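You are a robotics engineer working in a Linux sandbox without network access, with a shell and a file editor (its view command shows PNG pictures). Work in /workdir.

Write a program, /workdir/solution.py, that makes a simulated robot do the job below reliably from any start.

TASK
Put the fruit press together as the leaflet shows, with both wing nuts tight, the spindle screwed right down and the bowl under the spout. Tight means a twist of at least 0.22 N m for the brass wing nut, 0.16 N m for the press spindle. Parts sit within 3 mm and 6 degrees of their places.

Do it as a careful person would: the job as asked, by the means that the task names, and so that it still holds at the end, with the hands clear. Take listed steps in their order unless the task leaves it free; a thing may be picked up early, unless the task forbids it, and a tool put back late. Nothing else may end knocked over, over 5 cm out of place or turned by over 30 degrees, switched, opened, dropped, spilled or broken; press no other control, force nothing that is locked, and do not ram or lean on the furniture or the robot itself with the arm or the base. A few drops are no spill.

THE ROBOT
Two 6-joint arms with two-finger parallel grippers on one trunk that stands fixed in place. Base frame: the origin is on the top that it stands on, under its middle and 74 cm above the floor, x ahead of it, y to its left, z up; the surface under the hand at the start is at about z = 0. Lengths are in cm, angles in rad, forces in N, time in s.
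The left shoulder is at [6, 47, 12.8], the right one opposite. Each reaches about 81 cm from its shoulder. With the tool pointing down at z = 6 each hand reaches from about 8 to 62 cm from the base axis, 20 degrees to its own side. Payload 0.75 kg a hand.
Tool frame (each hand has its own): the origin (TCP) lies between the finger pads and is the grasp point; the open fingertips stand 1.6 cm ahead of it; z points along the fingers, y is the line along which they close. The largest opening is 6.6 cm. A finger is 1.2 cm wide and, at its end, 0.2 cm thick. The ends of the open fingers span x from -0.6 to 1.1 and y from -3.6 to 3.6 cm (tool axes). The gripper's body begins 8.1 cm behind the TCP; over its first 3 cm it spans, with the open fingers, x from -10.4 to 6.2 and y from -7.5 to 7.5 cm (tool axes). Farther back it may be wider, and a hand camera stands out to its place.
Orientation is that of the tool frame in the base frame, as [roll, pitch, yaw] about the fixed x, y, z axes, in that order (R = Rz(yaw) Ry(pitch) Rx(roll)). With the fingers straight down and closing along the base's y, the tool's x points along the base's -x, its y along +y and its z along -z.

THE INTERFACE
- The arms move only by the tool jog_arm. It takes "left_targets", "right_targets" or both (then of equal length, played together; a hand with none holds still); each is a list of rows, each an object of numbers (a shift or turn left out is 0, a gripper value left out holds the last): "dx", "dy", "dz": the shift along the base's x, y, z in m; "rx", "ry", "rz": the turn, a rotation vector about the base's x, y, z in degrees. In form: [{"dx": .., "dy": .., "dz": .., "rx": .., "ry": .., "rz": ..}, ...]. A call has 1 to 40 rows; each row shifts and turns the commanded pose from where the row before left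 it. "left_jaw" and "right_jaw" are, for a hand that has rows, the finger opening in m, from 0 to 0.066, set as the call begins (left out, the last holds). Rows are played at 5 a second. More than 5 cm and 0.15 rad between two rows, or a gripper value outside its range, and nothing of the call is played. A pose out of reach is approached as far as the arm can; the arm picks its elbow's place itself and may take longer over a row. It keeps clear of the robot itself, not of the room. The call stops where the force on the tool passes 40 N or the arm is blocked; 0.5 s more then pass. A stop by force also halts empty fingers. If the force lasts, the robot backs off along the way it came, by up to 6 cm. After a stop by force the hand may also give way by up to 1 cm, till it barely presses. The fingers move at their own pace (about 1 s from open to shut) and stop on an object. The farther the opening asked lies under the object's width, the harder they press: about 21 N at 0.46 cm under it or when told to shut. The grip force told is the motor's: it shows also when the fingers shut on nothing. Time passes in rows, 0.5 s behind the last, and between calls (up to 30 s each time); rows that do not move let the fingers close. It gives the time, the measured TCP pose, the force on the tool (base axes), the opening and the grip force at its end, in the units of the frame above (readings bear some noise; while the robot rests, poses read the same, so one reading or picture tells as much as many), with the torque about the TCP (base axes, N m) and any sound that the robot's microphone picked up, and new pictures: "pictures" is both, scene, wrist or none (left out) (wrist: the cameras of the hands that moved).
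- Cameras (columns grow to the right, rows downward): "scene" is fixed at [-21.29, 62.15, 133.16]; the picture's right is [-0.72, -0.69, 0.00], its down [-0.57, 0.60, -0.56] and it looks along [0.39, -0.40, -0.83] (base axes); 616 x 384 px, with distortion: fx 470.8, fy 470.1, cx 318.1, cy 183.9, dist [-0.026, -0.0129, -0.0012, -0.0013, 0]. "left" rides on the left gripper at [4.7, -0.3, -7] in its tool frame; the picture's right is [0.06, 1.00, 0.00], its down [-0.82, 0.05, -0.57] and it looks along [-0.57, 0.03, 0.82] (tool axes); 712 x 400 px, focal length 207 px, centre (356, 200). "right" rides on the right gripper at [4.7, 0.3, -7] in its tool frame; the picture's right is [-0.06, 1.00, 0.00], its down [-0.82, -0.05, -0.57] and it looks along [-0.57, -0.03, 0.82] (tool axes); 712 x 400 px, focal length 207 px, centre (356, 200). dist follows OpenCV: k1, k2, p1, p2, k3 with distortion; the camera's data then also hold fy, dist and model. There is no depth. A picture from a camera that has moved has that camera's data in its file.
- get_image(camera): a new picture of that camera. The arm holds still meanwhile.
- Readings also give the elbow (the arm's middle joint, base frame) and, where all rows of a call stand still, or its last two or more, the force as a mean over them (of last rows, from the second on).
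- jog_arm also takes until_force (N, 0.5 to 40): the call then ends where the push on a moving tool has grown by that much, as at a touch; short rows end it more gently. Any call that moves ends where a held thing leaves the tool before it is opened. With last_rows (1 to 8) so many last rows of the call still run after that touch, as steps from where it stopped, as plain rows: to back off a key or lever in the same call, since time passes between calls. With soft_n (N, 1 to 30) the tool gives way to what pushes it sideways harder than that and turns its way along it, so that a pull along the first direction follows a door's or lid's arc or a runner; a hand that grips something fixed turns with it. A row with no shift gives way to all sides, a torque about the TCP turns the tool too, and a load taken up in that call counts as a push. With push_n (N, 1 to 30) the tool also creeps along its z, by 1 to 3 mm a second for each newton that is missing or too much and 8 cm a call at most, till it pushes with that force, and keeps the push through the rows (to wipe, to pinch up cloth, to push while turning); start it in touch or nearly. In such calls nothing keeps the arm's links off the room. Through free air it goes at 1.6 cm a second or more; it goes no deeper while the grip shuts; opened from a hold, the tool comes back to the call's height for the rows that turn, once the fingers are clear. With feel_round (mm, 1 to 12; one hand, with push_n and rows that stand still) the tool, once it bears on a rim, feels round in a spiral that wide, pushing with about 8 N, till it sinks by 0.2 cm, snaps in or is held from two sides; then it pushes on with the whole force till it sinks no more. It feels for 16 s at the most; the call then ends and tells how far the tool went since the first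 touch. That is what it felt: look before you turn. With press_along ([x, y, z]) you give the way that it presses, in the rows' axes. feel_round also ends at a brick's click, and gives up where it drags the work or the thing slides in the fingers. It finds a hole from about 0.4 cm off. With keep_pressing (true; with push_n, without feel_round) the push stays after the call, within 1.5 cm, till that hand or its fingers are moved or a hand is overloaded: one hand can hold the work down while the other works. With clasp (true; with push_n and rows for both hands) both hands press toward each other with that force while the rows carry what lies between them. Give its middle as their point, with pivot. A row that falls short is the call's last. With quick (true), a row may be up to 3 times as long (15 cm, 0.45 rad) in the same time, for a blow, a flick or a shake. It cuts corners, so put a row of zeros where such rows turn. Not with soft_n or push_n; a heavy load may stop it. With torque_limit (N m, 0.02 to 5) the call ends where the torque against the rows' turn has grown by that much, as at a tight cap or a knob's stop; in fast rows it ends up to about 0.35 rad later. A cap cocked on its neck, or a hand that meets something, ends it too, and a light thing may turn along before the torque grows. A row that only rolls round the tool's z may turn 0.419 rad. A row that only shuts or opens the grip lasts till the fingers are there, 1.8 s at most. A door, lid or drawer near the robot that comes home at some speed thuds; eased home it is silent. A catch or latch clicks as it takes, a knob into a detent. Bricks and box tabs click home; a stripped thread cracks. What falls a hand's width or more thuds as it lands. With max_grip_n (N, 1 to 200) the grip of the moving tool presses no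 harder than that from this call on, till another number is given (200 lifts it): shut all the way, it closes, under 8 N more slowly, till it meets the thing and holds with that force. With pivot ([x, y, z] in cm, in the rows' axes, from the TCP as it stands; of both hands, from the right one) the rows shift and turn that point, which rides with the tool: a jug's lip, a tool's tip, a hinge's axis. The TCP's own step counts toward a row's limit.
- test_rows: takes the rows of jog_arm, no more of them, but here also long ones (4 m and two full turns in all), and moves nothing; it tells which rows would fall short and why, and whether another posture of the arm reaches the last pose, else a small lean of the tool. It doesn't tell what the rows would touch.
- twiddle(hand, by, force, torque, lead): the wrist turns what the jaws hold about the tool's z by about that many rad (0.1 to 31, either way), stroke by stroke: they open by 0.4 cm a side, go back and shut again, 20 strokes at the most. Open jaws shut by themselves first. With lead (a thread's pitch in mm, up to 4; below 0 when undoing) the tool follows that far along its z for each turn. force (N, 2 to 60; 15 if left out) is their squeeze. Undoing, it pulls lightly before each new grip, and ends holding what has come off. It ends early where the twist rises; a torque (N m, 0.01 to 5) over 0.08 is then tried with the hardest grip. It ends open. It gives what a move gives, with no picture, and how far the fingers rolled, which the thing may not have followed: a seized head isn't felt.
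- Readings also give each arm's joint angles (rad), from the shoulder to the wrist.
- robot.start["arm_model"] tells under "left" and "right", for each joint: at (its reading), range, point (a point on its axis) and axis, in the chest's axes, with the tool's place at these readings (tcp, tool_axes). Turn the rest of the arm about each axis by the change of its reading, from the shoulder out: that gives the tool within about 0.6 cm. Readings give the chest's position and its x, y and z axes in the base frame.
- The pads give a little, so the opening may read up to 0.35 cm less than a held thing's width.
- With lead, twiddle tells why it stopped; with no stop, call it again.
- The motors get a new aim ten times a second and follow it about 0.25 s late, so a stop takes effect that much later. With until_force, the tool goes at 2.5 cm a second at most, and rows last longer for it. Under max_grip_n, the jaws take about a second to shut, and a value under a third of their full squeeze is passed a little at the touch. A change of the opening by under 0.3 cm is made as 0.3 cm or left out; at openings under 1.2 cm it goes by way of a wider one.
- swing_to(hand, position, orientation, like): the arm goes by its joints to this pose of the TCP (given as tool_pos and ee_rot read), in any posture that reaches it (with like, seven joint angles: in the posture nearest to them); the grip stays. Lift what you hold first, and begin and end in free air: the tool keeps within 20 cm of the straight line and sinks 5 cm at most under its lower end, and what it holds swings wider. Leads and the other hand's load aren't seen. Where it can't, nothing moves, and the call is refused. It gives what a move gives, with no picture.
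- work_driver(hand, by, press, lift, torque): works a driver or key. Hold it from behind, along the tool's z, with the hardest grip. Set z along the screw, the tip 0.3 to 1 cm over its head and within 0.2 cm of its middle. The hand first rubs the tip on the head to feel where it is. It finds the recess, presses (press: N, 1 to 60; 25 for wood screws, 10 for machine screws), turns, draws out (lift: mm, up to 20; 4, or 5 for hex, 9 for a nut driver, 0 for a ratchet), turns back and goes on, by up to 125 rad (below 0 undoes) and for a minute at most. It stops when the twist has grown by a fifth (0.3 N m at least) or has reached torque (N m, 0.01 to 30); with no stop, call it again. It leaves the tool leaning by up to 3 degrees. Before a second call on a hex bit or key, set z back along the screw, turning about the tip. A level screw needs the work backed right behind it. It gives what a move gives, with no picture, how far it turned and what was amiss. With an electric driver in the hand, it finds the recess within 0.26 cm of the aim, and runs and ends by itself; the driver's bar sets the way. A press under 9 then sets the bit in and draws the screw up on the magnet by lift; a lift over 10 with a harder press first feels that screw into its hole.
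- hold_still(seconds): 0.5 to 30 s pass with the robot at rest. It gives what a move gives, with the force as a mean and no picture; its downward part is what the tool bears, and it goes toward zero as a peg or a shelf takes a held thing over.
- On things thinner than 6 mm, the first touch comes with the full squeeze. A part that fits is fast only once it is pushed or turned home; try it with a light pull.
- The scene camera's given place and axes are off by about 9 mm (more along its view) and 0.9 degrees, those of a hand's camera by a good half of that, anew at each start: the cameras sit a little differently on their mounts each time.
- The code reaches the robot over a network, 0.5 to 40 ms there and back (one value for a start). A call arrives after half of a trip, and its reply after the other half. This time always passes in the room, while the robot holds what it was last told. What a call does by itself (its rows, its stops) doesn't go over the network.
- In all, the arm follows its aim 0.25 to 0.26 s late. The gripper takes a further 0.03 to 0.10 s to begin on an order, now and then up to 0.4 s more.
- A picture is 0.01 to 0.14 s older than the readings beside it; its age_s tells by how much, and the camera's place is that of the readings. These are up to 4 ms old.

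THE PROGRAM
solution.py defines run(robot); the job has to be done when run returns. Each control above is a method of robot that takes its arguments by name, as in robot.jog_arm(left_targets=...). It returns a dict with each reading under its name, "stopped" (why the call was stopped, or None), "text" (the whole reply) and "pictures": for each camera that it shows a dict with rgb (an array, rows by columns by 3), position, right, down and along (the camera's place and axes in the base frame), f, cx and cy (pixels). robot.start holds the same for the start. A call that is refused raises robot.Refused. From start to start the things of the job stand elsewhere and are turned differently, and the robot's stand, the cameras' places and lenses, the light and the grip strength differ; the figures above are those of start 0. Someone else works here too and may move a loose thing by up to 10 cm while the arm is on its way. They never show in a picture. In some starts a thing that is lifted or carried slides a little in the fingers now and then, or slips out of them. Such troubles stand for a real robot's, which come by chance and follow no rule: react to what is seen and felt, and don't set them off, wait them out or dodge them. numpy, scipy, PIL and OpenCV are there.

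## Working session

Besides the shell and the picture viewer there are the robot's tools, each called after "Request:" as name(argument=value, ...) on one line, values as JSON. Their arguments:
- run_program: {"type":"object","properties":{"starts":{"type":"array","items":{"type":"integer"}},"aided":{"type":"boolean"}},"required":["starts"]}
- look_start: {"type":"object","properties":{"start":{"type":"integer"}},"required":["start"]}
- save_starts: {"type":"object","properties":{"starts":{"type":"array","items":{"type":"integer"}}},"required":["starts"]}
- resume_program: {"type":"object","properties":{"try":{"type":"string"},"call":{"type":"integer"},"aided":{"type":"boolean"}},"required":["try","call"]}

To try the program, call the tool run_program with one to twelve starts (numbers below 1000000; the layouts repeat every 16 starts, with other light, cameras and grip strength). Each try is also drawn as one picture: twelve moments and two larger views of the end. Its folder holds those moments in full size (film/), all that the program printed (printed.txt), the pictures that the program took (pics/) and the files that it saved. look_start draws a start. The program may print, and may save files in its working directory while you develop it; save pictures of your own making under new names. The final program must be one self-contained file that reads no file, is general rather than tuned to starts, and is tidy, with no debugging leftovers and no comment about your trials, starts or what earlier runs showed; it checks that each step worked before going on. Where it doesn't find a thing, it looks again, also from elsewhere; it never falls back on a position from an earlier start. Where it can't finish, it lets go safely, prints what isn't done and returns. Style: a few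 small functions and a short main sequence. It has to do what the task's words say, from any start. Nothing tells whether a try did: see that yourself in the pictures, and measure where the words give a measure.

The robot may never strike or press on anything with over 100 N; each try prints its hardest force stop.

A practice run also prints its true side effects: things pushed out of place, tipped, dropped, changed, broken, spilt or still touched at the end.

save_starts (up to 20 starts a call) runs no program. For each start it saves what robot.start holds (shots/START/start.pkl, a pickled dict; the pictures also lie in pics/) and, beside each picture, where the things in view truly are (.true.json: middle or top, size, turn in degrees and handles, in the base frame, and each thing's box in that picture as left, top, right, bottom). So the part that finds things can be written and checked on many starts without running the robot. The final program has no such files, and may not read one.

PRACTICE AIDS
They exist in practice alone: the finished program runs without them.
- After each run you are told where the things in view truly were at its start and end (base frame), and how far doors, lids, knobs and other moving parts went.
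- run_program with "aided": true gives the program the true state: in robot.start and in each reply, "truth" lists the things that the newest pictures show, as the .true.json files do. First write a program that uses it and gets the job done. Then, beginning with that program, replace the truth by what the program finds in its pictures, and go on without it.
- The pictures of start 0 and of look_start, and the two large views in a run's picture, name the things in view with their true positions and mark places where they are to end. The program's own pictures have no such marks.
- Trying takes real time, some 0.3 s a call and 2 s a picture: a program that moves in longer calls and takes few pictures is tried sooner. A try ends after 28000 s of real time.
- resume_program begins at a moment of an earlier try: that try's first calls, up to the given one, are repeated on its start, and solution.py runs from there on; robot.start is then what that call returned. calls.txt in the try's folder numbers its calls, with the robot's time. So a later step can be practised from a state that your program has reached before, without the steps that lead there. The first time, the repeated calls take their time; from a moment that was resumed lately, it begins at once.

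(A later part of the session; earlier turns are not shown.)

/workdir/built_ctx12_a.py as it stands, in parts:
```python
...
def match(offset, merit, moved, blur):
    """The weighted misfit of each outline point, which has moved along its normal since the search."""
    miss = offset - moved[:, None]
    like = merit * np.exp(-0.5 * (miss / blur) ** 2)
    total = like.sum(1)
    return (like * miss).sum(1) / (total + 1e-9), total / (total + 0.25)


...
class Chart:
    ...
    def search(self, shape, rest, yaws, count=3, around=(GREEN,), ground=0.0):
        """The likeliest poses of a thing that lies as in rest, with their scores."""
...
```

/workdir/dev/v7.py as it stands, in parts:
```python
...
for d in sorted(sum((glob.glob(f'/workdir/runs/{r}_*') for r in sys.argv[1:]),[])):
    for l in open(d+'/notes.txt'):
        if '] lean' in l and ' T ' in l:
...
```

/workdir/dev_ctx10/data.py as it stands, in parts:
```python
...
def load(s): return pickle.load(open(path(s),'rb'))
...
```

```bash
cd /workdir; cat dev/eye.py
```

```text
import copy
import cv2
import numpy as np
from scipy.spatial.transform import Rotation

# ---------------------------------------------------------------- poses (4 x 4, cm)


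def pose(p=(0, 0, 0), R=None):
    T = np.eye(4)
    T[:3, 3] = p
    if R is not None:
        T[:3, :3] = R
    return T


def turn(axis, deg):
    return pose(R=Rotation.from_euler(axis, deg, degrees=True).as_matrix())


def at(x=0.0, y=0.0, z=0.0, yaw=0.0):
    return pose((x, y, z)) @ turn('z', yaw)


def inv(T):
    return pose(-T[:3, :3].T @ T[:3, 3], T[:3, :3].T)


def put(T, pts):
    return np.asarray(pts, float) @ T[:3, :3].T + T[:3, 3]


def nudge(d):
    """The pose of a small step: three shifts and a rotation vector."""
    return pose(d[:3], Rotation.from_rotvec(d[3:]).as_matrix())


def step_of(T):
    return np.r_[T[:3, 3], Rotation.from_matrix(T[:3, :3]).as_rotvec()]


def unit(v):
    return v / (np.linalg.norm(v, axis=-1, keepdims=True) + 1e-12)


def yaw_of(T):
    return np.degrees(np.arctan2(T[1, 0], T[0, 0]))


# ---------------------------------------------------------------- shapes: convex solids and their edges

ANY, RED, WOOD, BROWN, BLACK, STEEL, BRASS, CLAY, GREEN = range(9)


def ngon(r, n, z, phase=0.0):
    a = np.radians(phase) + np.arange(n) * 2 * np.pi / n
    return np.c_[r * np.cos(a), r * np.sin(a), np.full(n, float(z))]


def solid(low, high, stuff, T=None, smooth=False, hollow=False, body=True, rims=(1, 1), seams=True):
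    """The frustum between two polygons. A hollow one is the wall of a hole."""
    low, high = (put(np.eye(4) if T is None else T, p) for p in (low, high))
    n, nxt = len(low), np.roll(np.arange(len(low)), -1)
    side = unit(np.cross(low[nxt] + high[nxt] - low - high, high + high[nxt] - low - low[nxt]))
    up = unit(np.cross(high, high[nxt]).sum(0))
    down = -unit(np.cross(low, low[nxt]).sum(0))
    planes = np.r_[np.c_[side, (side * low).sum(1)], [[*up, up @ high[0]], [*down, down @ low[0]]]]
    side = -side if hollow else side
    groups = [(rims[0], low, low[nxt], side, np.tile(down, (n, 1)), 1),
              (rims[1], high, high[nxt], side, np.tile(up, (n, 1)), 1),
              (seams, low[nxt], high[nxt], side, side[nxt], not smooth)]
    edges = [np.c_[a, b, f, g, np.full(n, sharp), np.full(n, stuff)] for on, a, b, f, g, sharp in groups if on]
    return [dict(edges=np.vstack(edges + [np.zeros((0, 14))]), stuff=stuff, corners=np.r_[low, high],
                 planes=planes if body and not hollow else None)]


def box(sx, sy, z0, z1, stuff, T=None, **kw):
    c = np.array([[1, -1], [1, 1], [-1, 1], [-1, -1]]) * [sx / 2, sy / 2]
    return solid(np.c_[c, [z0] * 4], np.c_[c, [z1] * 4], stuff, T, **kw)


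def rod(r0, r1, z0, z1, stuff, T=None, n=24, **kw):
    return solid(ngon(r0, n, z0), ngon(r1, n, z1), stuff, T, smooth=True, **kw)


def ring(r_in, r_out, z0, z1, stuff, n=24, phase=0.0, T=None, smooth=True, rims=(1, 1)):
    i0, i1, o0, o1 = (ngon(r, n, z, phase) for r in (r_in, r_out) for z in (z0, z1))
    parts = solid(o0, o1, stuff, T, smooth, body=False, rims=rims)
    parts += solid(i0, i1, stuff, T, hollow=True, seams=False, rims=rims)
    for k in range(n):
        low, high = ([i[k - 1], o[k - 1], o[k], i[k]] for i, o in ((i0, o0), (i1, o1)))
        parts += solid(low, high, stuff, T, rims=(0, 0), seams=False)
    return parts


class Shape:
    def __init__(self, parts):
        self.edges = np.vstack([p['edges'] for p in parts])
        self.corners = np.vstack([p['corners'] for p in parts])
        self.solids = [p for p in parts if p['planes'] is not None]
        self.planes = np.tile([0.0, 0, 0, 1], (len(self.solids), max(len(p['planes']) for p in self.solids), 1))
        for row, p in zip(self.planes, self.solids):
            row[:len(p['planes'])] = p['planes']
        self.stuff = np.array([p['stuff'] for p in self.solids])
        self.centres = np.array([(p['corners'].min(0) + p['corners'].max(0)) / 2 for p in self.solids])
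        self.radii = np.array([np.linalg.norm(p['corners'] - c, axis=1).max()
                               for p, c in zip(self.solids, self.centres)])

    def cast(self, eye, rays):
        """Distance and stuff of the first solid along each unit ray."""
        far, stuff = np.full(len(rays), 1e3), np.zeros(len(rays), int)
        to = self.centres - eye
        along = rays @ to.T
        i, k = np.nonzero(((to * to).sum(1) - along ** 2 < self.radii ** 2) & (along > -self.radii))
        slope = np.einsum('pkj,pj->pk', self.planes[k, :, :3], rays[i])
        t = (self.planes[:, :, 3] - self.planes[:, :, :3] @ eye)[k] / np.where(abs(slope) < 1e-9, 1e-9, slope)
        enter = np.where(slope < -1e-9, t, 0).max(1, initial=0)
        hit = enter < np.where(slope < -1e-9, 1e3, t).min(1, initial=1e3)
        order = np.argsort(-enter[hit])
        far[i[hit][order]], stuff[i[hit][order]] = enter[hit][order], self.stuff[k[hit][order]]
        return far, stuff


# ---------------------------------------------------------------- pictures

TINTS = [  # stuff, weight, mean and spread of the tint against the table's
    (RED, 1, (1.55, 0.1, -1.0), (0.3, 0.11, 0.6)),
    (WOOD, 1, (0.42, -0.3, -0.1), (0.06, 0.08, 0.35)),
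    (WOOD, 0.4, (0.54, -0.5, -1.1), (0.08, 0.12, 0.5)),
    (BROWN, 1, (0.7, -0.36, -0.8), (0.09, 0.14, 0.5)),
    (BROWN, 0.3, (0.52, -0.1, -0.4), (0.1, 0.1, 0.3)),
    (BLACK, 1, (0.16, 0.14, -1.7), (0.08, 0.1, 0.55)),
    (STEEL, 0.7, (0.17, 0.1, -0.2), (0.08, 0.12, 0.55)),
    (BRASS, 0.7, (0.44, -0.7, -0.7), (0.13, 0.25, 0.75)),
    (CLAY, 0.7, (0.65, -0.25, -0.2), (0.22, 0.2, 0.45)),
    (GREEN, 2, (0.0, 0.0, -0.1), (0.05, 0.06, 0.4))]
TINT_LOW, TINT_STEP = np.array([-0.4, -1.6, -3.0]), np.array([0.035, 0.035, 0.065])


def chance_table():
    tint = np.moveaxis(np.mgrid[:64, :64, :64], 0, -1) * TINT_STEP + TINT_LOW
    like = np.zeros((64, 64, 64, 9))
    for stuff, weight, mean, spread in TINTS:
        like[..., stuff] += weight / np.prod(spread) * (1 + (((tint - mean) / spread) ** 2).sum(-1) / 8) ** -5.5
    return (255 * (like / like.max(-1, keepdims=True)) ** 0.6).astype(np.uint8)


CHANCES = chance_table()


class View:
    """A picture with the pose T of its camera (right, down, along) in the base frame."""

    def __init__(self, picture):
        self.rgb = cv2.GaussianBlur(np.asarray(picture['rgb'], np.float32), (0, 0), 0.6)
        axes = Rotation.from_matrix(np.array([picture[k] for k in ('right', 'down', 'along')], float).T)
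        self.T = pose(picture['position'], axes.as_matrix())
        self.f = np.array([picture['f'], picture.get('fy', picture['f'])])
        self.c = np.array([picture['cx'], picture['cy']]) - 0.5
        self.dist = picture.get('dist', (0, 0))[:2]
        self.size = np.array(self.rgb.shape[1::-1])
        self.blind = np.zeros(self.rgb.shape[:2], np.uint8)
        self.stuff = None

    def tints(self):
        """Red and blue against green, and brightness, all as logarithms."""
        log = np.log(self.rgb + 8)
        return np.stack([log[..., 0] - log[..., 1], log[..., 2] - log[..., 1], log.mean(-1)], -1)

    def paint(self, green):
        """Give each pixel its chances (0 to 255) of being each stuff, by its tint against the table's."""
        cell = np.clip(np.rint((self.tints() - green - TINT_LOW) / TINT_STEP), 0, 63).astype(int)
        self.stuff = CHANCES[cell[..., 0], cell[..., 1], cell[..., 2]]

    def chance(self, uv, stuff=slice(None)):
        u, v = np.moveaxis(np.clip(np.rint(uv), 0, self.size - 1).astype(int), -1, 0)
        return self.stuff[v, u, stuff] / np.float32(255)

    def pixels(self, pts):
        """Where points of the base frame show; far outside if they lie behind the camera."""
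        p = put(inv(self.T), pts)
        xy = np.clip(p[..., :2] / np.maximum(p[..., 2:], 1e-3), -50, 50)
        r2 = np.minimum((xy * xy).sum(-1, keepdims=True), 1.5)
        return xy * (1 + self.dist[0] * r2 + self.dist[1] * r2 * r2) * self.f + self.c

    def rays(self, uv):
        xy = (uv - self.c) / self.f
        r2 = (xy * xy).sum(-1, keepdims=True)
        xy = xy / (1 + self.dist[0] * r2 + self.dist[1] * r2 * r2)
        return unit(np.concatenate([xy, np.ones_like(r2)], -1)) @ self.T[:3, :3].T

    def shows(self, uv, margin=3):
        inside = ((uv >= margin) & (uv <= self.size - 1 - margin)).all(-1)
        u, v = np.moveaxis(np.clip(np.rint(uv), 0, self.size - 1).astype(int), -1, 0)
        return inside & (self.blind[v, u] == 0)

    def without(self, bodies, above):
        """A copy that is blind to those solids of the bodies that stand higher than a level."""
        view = copy.copy(self)
        view.blind = self.blind.copy()
        for corners in (put(T, s['corners']) for shape, T in bodies for s in shape.solids):
            if corners[:, 2].max() > above and put(inv(self.T), corners)[:, 2].min() > 1:
                cv2.fillConvexPoly(view.blind, cv2.convexHull(np.rint(self.pixels(corners)).astype(np.int32)), 1)
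        return view

    def cast(self, bodies, rays):
        far, stuff = np.full(len(rays), 1e3), np.zeros(len(rays), int)
        for shape, T in bodies:
            d, s = shape.cast(put(inv(T), self.T[:3, 3]), rays @ T[:3, :3])
            stuff, far = np.where(d < far, s, stuff), np.minimum(d, far)
        return far, stuff


def sample(image, uv):
    maps = uv.reshape(len(uv), -1, 2).astype(np.float32)
    out = cv2.remap(image, maps[..., 0], maps[..., 1], cv2.INTER_LINEAR, borderMode=cv2.BORDER_REPLICATE)
    return out.reshape(uv.shape[:-1] + image.shape[2:])


def outline(view, shape, T, others=(), gap=4.0):
    """Points on the edges of a shape that the view should show, with the stuff on both their sides."""
    eye = put(inv(T), view.T[:3, 3])
    e = shape.edges
    a, b = e[:, 0:3], e[:, 3:6]
    front = [((eye - a) * e[:, k:k + 3]).sum(1) > 0 for k in (6, 9)]
    index = np.nonzero(np.where(e[:, 12] > 0, front[0] | front[1], front[0] ^ front[1]))[0]
    span = np.linalg.norm(np.cross(unit(a - eye), unit(b - eye))[index], axis=1) * view.f[0]
    count = np.where(span > 1.5, np.ceil(span / gap), 0).astype(int)
    share = (np.arange(count.sum()) - np.repeat(count.cumsum() - count, count) + 0.5) / np.repeat(count, count)
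    index = np.repeat(index, count)
    near, far = (np.linalg.norm(end - eye, axis=1)[index] for end in (a, b))
    share = share * near / (share * near + (1 - share) * far)
    local = a[index] + share[:, None] * (b - a)[index]
    pts = put(T, local)
    uv = view.pixels(pts)
    bodies = [(shape, T), *others]
    keep = np.nonzero(view.shows(uv))[0]
    to = pts[keep] - view.T[:3, 3]
    keep = keep[view.cast(bodies, unit(to))[0] > np.linalg.norm(to, axis=1) - 0.08]
    index, share, local, pts, uv = (x[keep] for x in (index, share, local, pts, uv))
    along = unit(view.pixels(pts + 0.01 * unit((b - a)[index]) @ T[:3, :3].T) - uv)
    normal = along[:, ::-1] * [1, -1]
    sides = view.cast(bodies, view.rays(np.r_[uv - 1.2 * normal, uv + 1.2 * normal]))[1].reshape(2, -1).T
    return dict(index=index, share=share, local=local, uv=uv, normal=normal, sides=sides,
                own=e[index, 13].astype(int))


def find_edges(view, line, reach):
    """For each outline point, the offsets along its normal and the merits of the three likeliest edges."""
    steps = np.arange(-reach - 3, reach + 4.0)
    uv = line['uv'][:, None] + steps[None, :, None] * line['normal'][:, None]
    along = line['normal'][:, None, ::-1] * [1, -1]
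    colour = sum(sample(view.rgb, uv + k * along) for k in (-1.2, 0, 1.2)) / 3
    slope = np.linalg.norm(colour[:, 2:] - colour[:, :-2], axis=2)[:, 1:-1]
    left, mid, right = slope[:, :-2], slope[:, 1:-1], slope[:, 2:]
    offset = steps[3:-3] + 0.5 * (left - right) / np.minimum(left + right - 2 * mid, -1e-6)
    contrast = (mid / (np.linalg.norm(colour[:, 3:-3], axis=2) + 60)) ** 2
    merit = contrast / (contrast + 0.1 ** 2) * (mid > left) * (mid >= right) * view.shows(uv[:, 3:-3])
    merit = merit * agreement(view, line, uv)
    best = np.argsort(-merit, axis=1)[:, :3]
    merit = np.take_along_axis(merit, best, 1)
    return np.where(merit > 0, np.take_along_axis(offset, best, 1), 0), merit


def match(offset, merit, moved, blur):
    """The weighted misfit of each outline point, which has moved along its normal since the search."""
    miss = offset - moved[:, None]
    like = merit * np.exp(-0.5 * (miss / blur) ** 2)
    total = like.sum(1)
    return (like * miss).sum(1) / (total + 1e-9), total / (total + 0.25)


def agreement(view, line, uv):
    """How well the colours on both sides of each candidate edge suit the stuff that should lie there."""
    chance = np.ones((len(uv), uv.shape[1] - 6))
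    for stuff, beside in zip(line['sides'].T, (uv[:, 1:-5], uv[:, 5:-1])):
        known = stuff[:, None] != ANY
        p = view.chance(beside, np.where(stuff == ANY, line['own'], stuff)[:, None])
        chance *= np.where(known, 0.2 + 0.8 * np.sqrt(p), 1 - 0.6 * p)
    return chance


def adjust(terms, x, sigma, reaches, centre=0.0):
    """Fit the numbers x to the pictures' edges, held to centre by their spread sigma.

    terms(x) lists (view, camera pose, shape, its pose, other bodies). Returns x, and for each term the count of
    outline points and of those that found an edge."""
    x, sigma = np.array(x, float), np.asarray(sigma, float)
    for reach in reaches:
        now = terms(x)
        nearby = [terms(x + 1e-3 * sigma * e) for e in np.eye(len(x))]
        found, tally = [], np.zeros((len(now), 2))
        for k, (view, camera, shape, T, others) in enumerate(now):
            view.T = camera
            line = outline(view, shape, T, others)
            if len(line['uv']) < 4:
                continue
            pts = put(T, line['local'])
            pull = np.stack([((view.pixels(pts + 1e-3 * e) - line['uv']) * line['normal']).sum(1)
                             for e in np.eye(3)], 1) / 1e-3 @ T[:3, :3]
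            steps = np.array([inv(T) @ camera @ inv(n[k][1]) @ n[k][3] for n in nearby])
            steps = np.c_[steps[:, :3, 3], (steps[:, [2, 0, 1], [1, 2, 0]] - steps[:, [1, 2, 0], [2, 0, 1]]) / 2]
            slopes = np.c_[pull, np.cross(line['local'], pull)] @ steps.T / 1e-3
            found.append((k, slopes, *find_edges(view, line, reach)))
        step, blur = np.zeros(len(x)), max(0.8, reach / 3)
        for _ in range(6):
            H, g = np.eye(len(x)), (centre - x) / sigma - step
            for k, J, offset, merit in found:
                miss, weight = match(offset, merit, J @ step, blur)
                tally[k] = len(weight), weight.sum()
                weight = weight / blur ** 2 / (1 + len(weight) / 300)
                H, g = H + J.T @ (J * weight[:, None]), g + J.T @ (weight * miss)
            step += np.linalg.solve(H, g)
        x += step * sigma
    for view, camera, *_ in terms(x):
        view.T = camera
    return x, tally
```

```bash
cd /workdir; for r in 039 041 042 044 045 047; do for d in runs/${r}_start*; do grep -H "MISHAP\|RELOCATE" $d/notes.txt | grep -v "fork" | sed "s#runs/##; s#/notes.txt##" | cut -c1-175; done; done | grep -i "left\|slip\|RELOC\|fingers" | grep -c "" ; for r in 041 042 044 045 047; do for d in runs/${r}_start*; do grep -H -A6 "MISHAP.*\(left\|slip\|not in the fingers\)" $d/notes.txt | grep "RELOCATE" | sed "s#runs/##; s#/notes.txt##" | cut -c1-125; done; done; grep -h "MISHAP" runs/04[1-7]*/notes.txt | sed 's/^\[[0-9]*\] //; s/T \[.*//; s/\[.*//' | sort | uniq -c | sort -rn | head -20
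```

```text
201
041_start16-[514] RELOCATE hoop [19.2  14.19  0.85] t0 T [20.3 13.7  0.9] y162 t0 f0.0
041_start46-[67] RELOCATE grid LOST T [24.3 48.3 26.5] y-1 t8 f24.9
042_start50-[100] RELOCATE block [  9.07 -29.54   1.21] t0 T [  9.7 -29.6   1.2] y101 t0 f0.0
042_start50-[376] RELOCATE hoop [48.99 27.42  1.93] t9 T [49.6 27.2  2.1] y116 t9 f-0.5
042_start51-[36] RELOCATE grid [24.35 34.77  0.78] t0 T [24.8 34.4  0.8] y71 t0 f0.0
042_start51-[54] RELOCATE grid [28.66 30.1   0.78] t0 T [29.1 29.6  0.8] y77 t0 f0.0
042_start51-[79] RELOCATE grid [31.16 30.99  0.78] t0 T [31.6 30.5  0.8] y81 t0 f0.0
042_start52-[510] RELOCATE hoop [50.31 46.29  0.85] t0 T [50.6 45.8  0.9] y176 t0 f0.0
044_start69-[449] RELOCATE hoop [63.4  48.88  0.85] t0 T [63.4 48.9  0.9] y108 t0 f0.0
044_start72-[124] RELOCATE plate [ 18.61 -32.19   1.9 ] t0 T [ 19.  -32.2   1.9] y42 t0 f0.0
045_start80-[556] RELOCATE hoop [56.22 32.19  0.85] t0 T [57.5 31.3  0.9] y179 t0 f0.0
045_start85-[391] RELOCATE hoop [62.85 48.91  0.85] t0 T [62.7 48.9  0.9] y108 t0 f0.0
045_start89-[34] RELOCATE grid [17.97 35.07  0.78] t0 T [18.9 34.9  0.8] y-127 t0 f0.0
     22 MISHAP fork stuck 
     16 MISHAP the plate is not where it was 
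     15 MISHAP the arm fell short 
     14 MISHAP the spindle is not where it was 
     13 MISHAP the nut is out of reach 
      9 MISHAP no free way 
      6 MISHAP not in place
      4 MISHAP the fingers missed the stave 
      4 MISHAP stopped in row 9 (right hand): the held thing left the tool; the commanded pose is now the measured one 
      3 MISHAP stopped in row 7 (left hand): the held thing left the tool; the commanded pose is now the measured one 
      2 MISHAP the nut is not where it was 
      2 MISHAP the grid is not where it was 
      2 MISHAP the block is not where it was 
      2 MISHAP stopped in row 8 (right hand): the held thing left the tool; the commanded pose is now the measured one 
      2 MISHAP stopped in row 8 (left hand): the held thing left the tool; the commanded pose is now the measured one 
      2 MISHAP stopped in row 7 (right hand): the held thing left the tool; the commanded pose is now the measured one 
      2 MISHAP stopped in row 6 (left hand): the held thing left the tool; the commanded pose is now the measured one 
      1 MISHAP the nut is not where it was put 
      1 MISHAP the nut is lost 
      1 MISHAP the hoop is not where it was 
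```

```bash
cd /workdir; cat > dev/w1.py <<'E'
import glob,re
n=0
for f in sorted(glob.glob('/workdir/runs/03[1-9]*/notes.txt')+glob.glob('/workdir/runs/04[0-7]*/notes.txt')):
    L=open(f).read().split('\n'); n+=1
    for i,l in enumerate(L):
        if 'MISHAP' in l and ('left the tool' in l or 'not in the fingers' in l):
            plan=[x for x in L[:i] if 'PLAN' in x][-1:]
            held=[x for x in L[:i] if ' held ' in x or 'SLID' in x or 'width' in x][-1:]
            rel=[x for x in L[i:] if 'RELOCATE' in x or 'PLAN' in x][:1]
            print(f.split('/')[3][:12], l.split()[0], re.search(r'row \d+|fingers',l).group(0), '|',plan and plan[0].split()[2], held and ' '.join(held[0].split()[:2]),'|', rel and ' '.join(rel[0].split()[1:])[:90])
print(n)
E
python dev/w1.py
```

```text
031_start6 [945] row 6 | spindle [945] !! | RELOCATE spindle [ 44.42 -40.6 9. ] (array([ 44.48, -40.52, 3.6 ]), array([-0.03, -0.02, 1
031_start6 [963] row 17 | spindle [963] !! | RELOCATE spindle [ 45.19 -40.17 15.81] (array([ 51.09, -44.05, 1.1 ]), array([ 0.92, -0.4 
037_start11 [470] row 7 | hoop [470] !! | RELOCATE hoop [43.22 54.14 0.85] t0 T [42.9 54.8 0.9] y-178 t0 f0.0
037_start11 [536] row 7 | beam [536] !! | RELOCATE beam LOST
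037_start12 [431] row 23 | hoop [431] !! | RELOCATE hoop [45.68 23.22 0.85] t0 T [45.1 23.7 2.3] y-175 t10 f-0.3
037_start12 [1081] row 8 | spindle [1081] !! | RELOCATE spindle [ 34.81 -42.66 1.16] t91
037_start14 [600] row 17 | nut [600] !! | RELOCATE nut [17.37 5.09 0.92] t90 T [17.3 4.6 0.9] y-173 t90 f-0.6
038_start11 [542] row 10 | beam [542] !! | RELOCATE beam [ 28.3 -30.19 1.5 ] t90 T [ 28.9 -29.7 1.5] y90 t90 f0.0
039_start18 [157] row 8 | stave [157] !! | RELOCATE stave [29.9 30. 4.4] t90 T [32.7 27.5 4.6] y-110 t0 f0.6
039_start21 [697] fingers | nut [697] held | PLAN nut 4.06 left 1.84 tilt 8 [ 0. 11.81 18.65] up1.0 True
039_start27 [1005] row 2 | spindle [1005] !! | RELOCATE spindle LOST T [45.8 3.3 2.2] y101 t111 f-0.8
039_start29 [340] row 27 | stave [340] !! | RELOCATE stave [21.03 8.89 5.32] t0 T [20.6 8.7 5.4] y-162 t0 f1.4
039_start31 [717] fingers | nut [717] held | RELOCATE nut [56.69 27.66 3.24] t0 T [36. -6.8 19. ] y-170 t0 f17.9
041_start16 [505] row 24 | hoop [505] !! | RELOCATE hoop [19.2 14.19 0.85] t0 T [20.3 13.7 0.9] y162 t0 f0.0
041_start19 [30] row 7 | grid [30] !! | RELOCATE grid [22.18 41.62 0.78] t0 T [22.7 40.9 0.8] y126 t0 f0.0
041_start22 [112] row 13 | plate [112] !! | RELOCATE plate [ 33.84 -10.19 1.99] t0 T [ 33.4 -10.4 1.9] y165 t0 f0.0
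041_start41 [1098] row 6 | bowl [1098] !! | RELOCATE bowl [ 21.92 -19.18 1.66] t0 T [ 22.5 -19.4 1.7] y-96 t0 f0.0
042_start48 [421] row 5 | stave [421] !! | RELOCATE stave [15.16 6.64 2.2 ] t89 T [16.4 6.3 2.2] y-170 t90 f0.0
042_start48 [561] row 26 | hoop [561] !! | RELOCATE hoop [29.41 3.44 4.27] t23 T [30.5 3.2 4.5] y101 t28 f-0.2
042_start50 [96] row 9 | block [96] !! | RELOCATE block [ 9.07 -29.54 1.21] t0 T [ 9.7 -29.6 1.2] y101 t0 f0.0
042_start50 [370] row 18 | hoop [370] !! | RELOCATE hoop [48.99 27.42 1.93] t9 T [49.6 27.2 2.1] y116 t9 f-0.5
042_start51 [30] row 13 | grid [30] !! | RELOCATE grid [24.35 34.77 0.78] t0 T [24.8 34.4 0.8] y71 t0 f0.0
042_start51 [48] row 6 | grid [48] !! | RELOCATE grid [28.66 30.1 0.78] t0 T [29.1 29.6 0.8] y77 t0 f0.0
042_start51 [73] row 8 | grid [73] !! | RELOCATE grid [31.16 30.99 0.78] t0 T [31.6 30.5 0.8] y81 t0 f0.0
042_start52 [504] row 8 | hoop [504] !! | RELOCATE hoop [50.31 46.29 0.85] t0 T [50.6 45.8 0.9] y176 t0 f0.0
042_start52 [524] row 31 | hoop [524] !! | RELOCATE hoop LOST T [13.5 34.8 5.8] y8 t142 f-1.3
042_start55 [413] row 8 | beam [413] !! | RELOCATE beam [ 52.16 -22.34 1.11] t0 T [ 51.6 -23.3 1.1] y-90 t0 f0.0
042_start60 [286] row 9 | stave [286] !! | RELOCATE stave [16.34 0.19 4. ] t0 T [16.2 0.4 4. ] y-165 t0 f0.0
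044_start68 [530] row 9 | beam [530] !! | RELOCATE beam [ 51.22 -32.75 1.5 ] t90 T [ 50.9 -33.1 1.5] y-103 t90 f0.0
044_start69 [443] row 7 | hoop [443] !! | RELOCATE hoop [63.4 48.88 0.85] t0 T [63.4 48.9 0.9] y108 t0 f0.0
044_start70 [381] row 10 | beam [381] !! | RELOCATE beam [ 51.18 -21.87 1.11] t0 T [ 50.6 -22.1 1.1] y-90 t0 f0.0
044_start72 [31] row 6 | grid [31] !! | RELOCATE grid [20.4 22.93 0.78] t0 T [20.8 23. 0.8] y-135 t0 f0.0
044_start72 [118] row 7 | plate [118] !! | RELOCATE plate [ 18.61 -32.19 1.9 ] t0 T [ 19. -32.2 1.9] y42 t0 f0.0
045_start80 [550] row 19 | hoop [550] !! | RELOCATE hoop [56.22 32.19 0.85] t0 T [57.5 31.3 0.9] y179 t0 f0.0
045_start84 [452] row 7 | beam [452] !! | RELOCATE beam [ 51.62 -32.8 1.11] t0 T [ 51.3 -33.2 1.1] y-95 t0 f0.0
045_start85 [385] row 9 | hoop [385] !! | RELOCATE hoop [62.85 48.91 0.85] t0 T [62.7 48.9 0.9] y108 t0 f0.0
045_start89 [28] row 7 | grid [28] !! | RELOCATE grid [17.97 35.07 0.78] t0 T [18.9 34.9 0.8] y-127 t0 f0.0
045_start91 [1184] row 8 | bowl [1184] !! | RELOCATE bowl [ 14.33 -20.54 1.66] t0 T [ 14.8 -20.2 1.7] y-88 t0 f0.0
047_start96 [521] row 9 | hoop [521] !! | RELOCATE hoop [12.7 14.93 0.85] t0 T [13.8 14.6 0.9] y159 t0 f0.0
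91
```

```bash
cd /workdir; cp -r dev dev_ctx12 2>/dev/null; rm -f dev_ctx12/*.pkl; cp dev/stub.txt solution.py
```

```text
(no output)
```

Request:
run_program(starts=[104,113,114], aided=true)

```text
start 104: the program ran to its end; ended at 2684 s after 1431 calls; force stops 0; side effects: none; picture: runs/049_start104/film.png
truly, at the start (base frame, cm): press stave middle [37.8, 20.8, 4.6], turned -87.0 degrees; press stave middle [38.0, 16.9, 4.6], turned -87.0 degrees; press stave middle [38.2, 12.9, 4.6], turned -87.0 degrees; press stave middle [38.4, 8.9, 4.6], turned -87.0 degrees; press stave middle [44.4, 21.2, 4.6], turned -87.0 degrees; press stave middle [44.6, 17.2, 4.6], turned -87.0 degrees; press stave middle [44.8, 13.2, 4.6], turned -87.0 degrees; press stave middle [45.0, 9.2, 4.6], turned -87.0 degrees; press hoop middle [55.1, 36.4, 0.9], turned -22.0 degrees; drain grid middle [19.3, 26.4, 0.8], turned -139.0 degrees; pressing plate middle [16.7, -27.7, 1.9], turned 45.0 degrees; packing block middle [32.2, -69.8, 1.2], turned 92.0 degrees; cross beam middle [50.7, -39.5, 1.1], turned -85.0 degrees; cider bowl middle [28.6, -44.0, 1.7], turned 179.0 degrees; brass wing nut middle [34.7, -53.7, 1.1], turned -133.0 degrees; brass wing nut middle [51.9, -67.4, 1.1], turned 87.0 degrees
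truly, at the end (base frame, cm): press stave middle [38.4, -16.2, 10.4], turned 68.0 degrees; press stave middle [47.3, -12.6, 10.4], turned 158.0 degrees; press stave middle [38.5, -3.7, 10.4], turned 112.0 degrees; press stave middle [47.3, -7.4, 10.4], turned 23.0 degrees; press stave middle [34.7, -7.5, 10.4], turned 157.0 degrees; press stave middle [34.7, -12.6, 10.4], turned -157.0 degrees; press stave middle [43.6, -16.3, 10.4], turned 113.0 degrees; press stave middle [43.6, -3.7, 10.4], turned -112.0 degrees; press hoop middle [41.0, -9.9, 13.9], turned -22.0 degrees; pressing plate middle [41.0, -10.0, 9.9], turned 45.0 degrees; packing block middle [41.1, -10.0, 13.0], turned 90.0 degrees; cross beam middle [41.1, -9.9, 17.6], turned 90.0 degrees; cider bowl middle [28.3, -10.1, 3.1], turned -153.0 degrees; brass wing nut middle [41.0, 1.8, 19.0], turned -135.0 degrees; brass wing nut middle [41.0, -21.8, 18.9], turned 1.0 degrees; press spindle middle [41.1, -9.9, 17.9], turned 59.0 degrees
done

start 113: the program ran to its end; ended at 2143 s after 1085 calls; force stops 0; side effects: none; picture: runs/049_start113/film.png
truly, at the start (base frame, cm): press stave middle [42.4, 32.4, 4.6], turned -105.0 degrees; press stave middle [41.4, 28.5, 4.6], turned -105.0 degrees; press stave middle [40.3, 24.7, 4.6], turned -105.0 degrees; press stave middle [39.3, 20.8, 4.6], turned -105.0 degrees; press stave middle [48.7, 30.7, 4.6], turned -105.0 degrees; press stave middle [47.7, 26.9, 4.6], turned -105.0 degrees; press stave middle [46.7, 23.0, 4.6], turned -105.0 degrees; press stave middle [45.7, 19.1, 4.6], turned -105.0 degrees; press hoop middle [47.1, 50.9, 0.9], turned -51.0 degrees; drain grid middle [18.1, 26.7, 0.8], turned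 -98.0 degrees; pressing plate middle [32.1, -23.4, 1.9], turned -95.0 degrees; packing block middle [18.3, -36.0, 1.2], turned 93.0 degrees; cross beam middle [46.8, -31.1, 1.1], turned -88.0 degrees; cider bowl middle [12.2, -13.3, 1.7], turned 104.0 degrees; brass wing nut middle [24.4, -41.3, 1.1], turned 131.0 degrees; brass wing nut middle [30.7, -56.7, 1.1], turned 124.0 degrees
truly, at the end (base frame, cm): press stave middle [33.5, -6.3, 10.4], turned -112.0 degrees; press stave middle [33.4, 6.3, 10.4], turned -67.0 degrees; press stave middle [29.7, -2.7, 10.4], turned -157.0 degrees; press stave middle [29.7, 2.6, 10.4], turned 158.0 degrees; press stave middle [42.3, -2.6, 10.4], turned -23.0 degrees; press stave middle [38.6, 6.3, 10.4], turned -112.0 degrees; press stave middle [42.3, 2.6, 10.4], turned -157.0 degrees; press stave middle [38.6, -6.3, 10.4], turned -68.0 degrees; press hoop middle [35.9, 0.0, 13.9], turned -22.0 degrees; drain grid middle [36.1, 0.2, 7.2], turned -90.0 degrees; pressing plate middle [36.1, 0.1, 9.9], turned -65.0 degrees; packing block middle [36.0, -0.1, 13.0], turned -90.0 degrees; cross beam middle [36.0, 0.0, 17.6], turned 90.0 degrees; cider bowl middle [23.2, 0.0, 3.1], turned -74.0 degrees; brass wing nut middle [36.0, 11.8, 18.9], turned 30.0 degrees; brass wing nut middle [36.0, -11.8, 18.9], turned 113.0 degrees
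done

start 114: the program ran to its end; ended at 2320 s after 1175 calls; force stops 1, the hardest at 41 N; side effects: none; picture: runs/049_start114/film.png
truly, at the start (base frame, cm): press stave middle [36.8, 38.8, 4.6], turned -110.0 degrees; press stave middle [35.4, 35.1, 4.6], turned -110.0 degrees; press stave middle [34.1, 31.3, 4.6], turned -110.0 degrees; press stave middle [32.7, 27.5, 4.6], turned -110.0 degrees; press stave middle [43.0, 36.6, 4.6], turned -110.0 degrees; press stave middle [41.7, 32.8, 4.6], turned -110.0 degrees; press stave middle [40.3, 29.1, 4.6], turned -110.0 degrees; press stave middle [38.9, 25.3, 4.6], turned -110.0 degrees; press hoop middle [51.0, 56.9, 0.9], turned 123.0 degrees; drain grid middle [19.1, 28.5, 0.8], turned 27.0 degrees; pressing plate middle [58.0, 6.1, 1.9], turned -151.0 degrees; packing block middle [9.5, -30.6, 1.2], turned 104.0 degrees; cross beam middle [46.8, -29.1, 1.1], turned -94.0 degrees; cider bowl middle [28.6, -22.6, 1.7], turned 17.0 degrees; brass wing nut middle [16.7, -34.9, 1.1], turned -137.0 degrees; brass wing nut middle [30.5, -49.2, 1.1], turned -40.0 degrees
truly, at the end (base frame, cm): press stave middle [33.4, 11.1, 10.4], turned -67.0 degrees; press stave middle [29.7, 7.6, 10.4], turned 158.0 degrees; press stave middle [42.0, 7.5, 10.4], turned -157.0 degrees; press stave middle [42.2, 2.5, 10.4], turned 158.0 degrees; press stave middle [38.6, -1.3, 10.4], turned 112.0 degrees; press stave middle [38.5, 11.0, 10.4], turned -113.0 degrees; press stave middle [33.4, -1.5, 10.4], turned -113.0 degrees; press stave middle [29.7, 2.4, 10.4], turned -157.0 degrees; press hoop middle [35.7, 4.6, 13.9], turned 117.0 degrees; drain grid middle [36.1, 5.0, 7.2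], turned -90.0 degrees; pressing plate middle [36.0, 5.1, 9.9], turned -122.0 degrees; packing block middle [36.0, 5.1, 13.0], turned 0.0 degrees; cross beam middle [36.0, 4.9, 17.6], turned -90.0 degrees; cider bowl middle [23.2, 5.0, 3.1], turned 22.0 degrees; brass wing nut middle [36.0, 16.8, 18.9], turned -174.0 degrees; brass wing nut middle [36.0, -6.8, 18.9], turned -9.0 degrees
done
```

```bash
cd /workdir; for s in 104 113 114; do echo == $s; grep "MISHAP\|RELOC\|REFIT\|CENTRE\|basket\|SHOVE\|pinched" runs/049_start$s/notes.txt | cut -c1-190; done
```

```text
== 104
[583] MISHAP stopped in row 9 (left hand): the held thing left the tool; the commanded pose is now the measured one T [56.1 37.4  0.9] y-15 t0 f0.0
[589] RELOCATE hoop [55.7  37.35  0.85] t0 T [56.1 37.4  0.9] y-15 t0 f0.0
[645] MISHAP not in place
[655] REFIT hoop 1 0.62 0.6 [-0.1 -0.1 -0.3  0.2  0.2 -0.5] T [ 41.  -10.   14.5] y-22 t5 f12.9
[655] RELOCATE hoop [40.6  -9.99 14.49] t5 T [ 41.  -10.   14.5] y-22 t5 f12.9
[694] basket 0.5 [ 0.    0.07 12.99] 4 T [ 0.   0.1 13.9] y-22 t0 f13.0
== 113
[401] basket 0.5 [-0.08  0.02 12.98] 4 T [-0.1  0.  13.9] y-22 t0 f13.0
[439] MISHAP the nut is not where it was T [ 29.3 -47.    1.1] y139 t0 f0.0
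[443] RELOCATE nut [ 30.31 -46.62   1.04] t0 T [ 29.3 -47.    1.1] y139 t0 f0.0
== 114
[359] basket 0.5 [-0.09  0.2  12.99] 4 T [-0.1  0.2 13.9] y112 t0 f13.0
[359] CENTRE [-0.09  0.2 ] None left [-0.38  0.92] 0.01
[369] pinched [ 1.   0.8 -1.9 -0.1  0.1  0.2] 1.44 [0.1 1.2 2.7]
[380] basket 0.5 [ 0.09 -0.02 12.97] 4 T [ 0.1  0.  13.9] y113 t0 f13.0
[413] MISHAP stopped in row 7 (left hand): the held thing left the tool; the commanded pose is now the measured one T [ 15.3 -13.6   1.1] y-101 t0 f0.0
[422] RELOCATE beam [ 14.76 -13.52   1.1 ] t0 T [ 15.3 -13.6   1.1] y-101 t0 f0.0
[734] MISHAP out of reach T [35.7 16.6 21.2] y-151 t20 f19.4
```

```bash
cd /workdir; cat > dev/w2.py <<'E'
import pickle,sys,numpy as np
base,log=pickle.load(open(f'/workdir/runs/{sys.argv[1]}/log.pkl','rb'))
last=None
for i,(c,kw,r) in enumerate(log):
    for t in r.get('truth') or []:
        if sys.argv[2] in t['name']:
            s=(tuple(np.round(t['centre'],1)),round(t['yaw']),round(t['tilt']))
            if s!=last: print(i+1+base,*s[0],s[1:],r['stopped'] or '')
            last=s
    if r['stopped'] and 'force' in r['stopped']: print(i+1+base,r['stopped'])
E
python dev/w2.py 049_start114 hoop | tail -30
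```

```text
1 51.0 56.9 0.9 (123, 0) 
333 50.9 56.9 0.9 (123, 0) 
335 50.7 56.8 2.1 (123, 1) 
337 36.2 4.8 15.7 (113, 5) 
339 36.1 4.8 16.5 (113, 1) 
340 36.0 5.1 16.4 (113, 1) 
341 36.1 5.1 16.4 (113, 1) 
342 36.0 4.9 15.2 (113, 0) 
343 36.1 5.0 15.5 (113, 0) 
344 35.9 5.2 15.5 (112, 0) 
345 36.0 5.1 15.5 (113, 0) 
346 35.9 4.9 15.6 (113, 0) 
347 35.9 5.2 14.9 (112, 1) 
348 35.9 5.2 13.9 (112, 0) 
369 36.1 5.0 13.9 (113, 0) 
737 35.7 4.5 13.9 (117, 0) stopped in row 21 (left hand): the force on the tool passed its limit at 41 N (the readings are from after the stop); the commanded pose is now the measured one
737 stopped in row 21 (left hand): the force on the tool passed its limit at 41 N (the readings are from after the stop); the commanded pose is now the measured one
738 35.7 4.6 13.9 (117, 0) 
```

```bash
cd /workdir; awk -F'[][]' '$2>=690 && $2<=760' runs/049_start114/notes.txt | cut -c1-200; ls runs/049_start114/o | sed -n '/^07[0-5]/p' | tr '\n' ' '
```

```text
[692] at grasp [-0.2 -0.3 -2.3 -0.1 -0.1  0.3] [ 0.4 -0.5  0.3]
[694] width 1.71
[696] held [0.64 0.61 0.61 0.54] [-0.5 -0.2 -0.3 -0.1  0.2  0.2] hang -0.7 t0
[696] travel left [1.2, 2.7, 1.0] 21
[698] held [0.62 0.59 0.59 0.52] [ 0.  0.  0.  0.  0. -0.] hang -0.8 t0
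[698] press 0.59 [-0.6 -0.3  1.7  0.1  0.2 -0. ]
[700] hover [-0.1  0.2 -1.4  0.1  0.   0.2] T [-0.1 11.7 21.3] y-165 t1 f20.3
[701] held [0.6  0.57 0.57 0.51] [-0.  0.  0. -0.  0. -0.] hang -0.7 t1
[701] press 0.58 [-0.4  0.1  2.   0.3  0.1  0.1]
[706] hover [-0.3 -0.   2.6 -0.3 -0.5  0.1] T [-0.1 11.7 21.1] y-165 t1 f20.0
[707] lower -0.15 [-1.   0.5  4.5 -0.3 -0.3  0.2] [-0.5 -0.4 10.9] T [-0.2 11.7 20.3] y-165 t1 f19.3
[710] caught 0.13 [-1.8  2.6 -2.1]
[711] caught 0.68 [-2.9  3.7 -2.2]
[713] SLID [0.43 0.59 0.59 0.54] [ 0.1 -0.  -2.4  0.  -7.3 -2.5] hang -0.4 t7
[715] hover [-0.   0.2  0.5  0.1 -0.7  0.2] T [-0.1 11.7 20.9] y-165 t1 f19.8
[716] lower -0.15 [-1.2 -0.5  3.8 -0.4  0.4 -0. ] [ 0.2  1.2 12.5] T [-0.2 11.6 20.4] y-165 t0 f19.3
[719] caught 0.01 [-4.2  3.6 -0.4]
[720] caught 0.36 [-3.8  2.7 -1. ]
[722] SLID [0.54 0.63 0.63 0.57] [ 0.  -0.2 -1.2 -0.5 -6.8 -1.2] hang -0.2 t6
[727] hover [-1.   0.9  0.4  0.1  0.7  0.1] T [-0.3 11.7 20.9] y-165 t2 f19.8
[728] lower -0.15 [-0.6  0.5  4.2 -0.5 -0.3  0.1] [ 4.5 -2.3  6.5] T [-0.3 11.8 20.4] y-165 t0 f19.3
[731] caught 0.31 [-4.4  4.1 -2.4]
[732] caught 0.71 [-2.8  2.3 -2.1]
[734] SLID [0.27 0.27 0.28 0.21 0.6  0.23 0.24 0.6  0.2  0.2  0.34 0.2  0.15] [ -0.6  -0.2  -1.4   1.4 -18.2 -18.4] hang -0.1 t20
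[734] MISHAP out of reach T [35.7 16.6 21.2] y-151 t20 f19.4
[735] travel left [0.3, 3.1, -10.0] 66
[737] !! '' stopped in row 21 (left hand): the force on the tool passed its limit at 41 N (the readings are from after the stop); the commanded pose is now the measured one []
[737] travel left [-0.7, 3.1, 2.1, 1.4] 36
[740] hover [ 0.3 -0.2 -0.5  0.1  0.1 -0.1] T [  0.  -11.8  19. ] y-9 t0 f17.9
[741] lower 0.9 [-1.1  1.3  9.7  0.2  0.1 -0.1] [ 0.6 -0.6  0.9] T [  0.  -11.8  19. ] y-9 t0 f17.9
[742] lower 0.4 [-1.   0.1  5.9  0.1  0.4 -0.1] [-0.4  3.4  9.9] T [  0.  -11.8  19. ] y-9 t0 f17.9
[743] lower -0.1 [-1.   0.   5.7 -0.1  0.5  0.5] [ 0.   2.1 26.4] T [  0.  -11.8  19. ] y-9 t0 f17.9
[746] spot nut 0.48 [-0.5 -1.7  0.2  0.1 -0.   0. ]
[746] PLAN nut 5.67 left 1.84 tilt 0 [ 0.   11.81 18.65] up1.0 True
[746] travel left [0.6, 2.6] 31
[748] spot nut 0.66 [ 0.8 -1.2 -0.6 -0.1  0.1  0. ]
[750] spot nut 0.67 [-0.5  1.1 -0.3  0.1  0.  -0.2]
[752] at grasp [ 0.3  0.1 -0.3 -0.1 -0.   0.2] [ 1.  -0.4  0.6]
[754] width 1.71
[756] held [0.7  0.66 0.66 0.59] [-0.3 -0.1  0.2 -0.1  0.1 -0. ] hang -0.8 t0
[756] travel left [1.3, 1.0] 24
[758] held [0.54 0.52 0.52 0.45] [-0.  0.  0. -0.  0.  0.] hang -0.8 t2
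[758] press 0.61 [-0.1  0.4  1.1  0.3 -0.2  0. ]
[760] hover [-0.1 -0.5  1.4 -0.2 -0.2 -0.1] T [ 0.1 11.7 21.6] y-150 t0 f20.5
0701.jpg 0713.jpg 0722.jpg 0734.jpg 0746.jpg 0748.jpg 0750.jpg 0756.jpg 0758.jpg 
```

```bash
cd /workdir; cat > dev/w3.py <<'E'
import glob,re,collections
rows=[]
for f in sorted(glob.glob('/workdir/runs/04[4-9]*/notes.txt')):
    L=open(f).read().split('\n')
    for i,l in enumerate(L):
        m=re.match(r'\[(\d+)\] travel (\w+) \[(.*)\]',l)
        if m:
            g=[float(x) for x in m[3].split(',')]
            if min(g)<0.0:
                plan=[x for x in L[:i] if 'PLAN' in x][-1:]
                rows.append((min(g),f.split('/')[3],m[1],g,plan and plan[0].split()[2],L[i-1].split()[1],L[i+1].split()[1] if L[i+1] else ''))
print(len(rows))
for r in sorted(rows)[:45]: print(*r)
print(collections.Counter((r[4],r[5],r[6]) for r in rows))
E
python dev/w3.py
```

```text
14
-137.3 047_start93 1049 [0.4, -137.3] bowl held held
-10.0 049_start114 735 [0.3, 3.1, -10.0] nut MISHAP !!
-1.0 044_start65 714 [-1.0, 3.1] nut KEPT travel
-0.9 045_start87 973 [-0.9, 2.7, 1.1] spindle held held
-0.8 047_start103 949 [-0.8, 2.7, 1.1] spindle held held
-0.7 047_start94 1078 [-0.7, 2.7, 1.1] spindle held held
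-0.7 049_start114 737 [-0.7, 3.1, 2.1, 1.4] nut !! hover
-0.5 044_start69 442 [-0.5, 1.9, 1.1] hoop SLID !!
-0.5 044_start69 463 [-0.5, 1.9, 1.1] hoop SLID SLID
-0.5 045_start85 384 [-0.5, 2.7, 3.0, 1.1] hoop SLID !!
-0.4 045_start85 404 [-0.4, 2.7, 3.0, 1.1] hoop SLID held
-0.4 047_start95 286 [-0.4, 2.7, 2.5, 1.9, 0.2] stave SLID held
-0.1 044_start64 529 [-0.1, 2.4, 2.0] hoop held held
-0.1 047_start101 414 [-0.1, 2.7, 3.0, 1.1] hoop SLID SLID
Counter({('spindle', 'held', 'held'): 3, ('hoop', 'SLID', '!!'): 2, ('hoop', 'SLID', 'SLID'): 2, ('hoop', 'held', 'held'): 1, ('nut', 'KEPT', 'travel'): 1, ('hoop', 'SLID', 'held'): 1, ('bowl', 'held', 'held'): 1, ('stave', 'SLID', 'held'): 1, ('nut', 'MISHAP', '!!'): 1, ('nut', '!!', 'hover'): 1})
```

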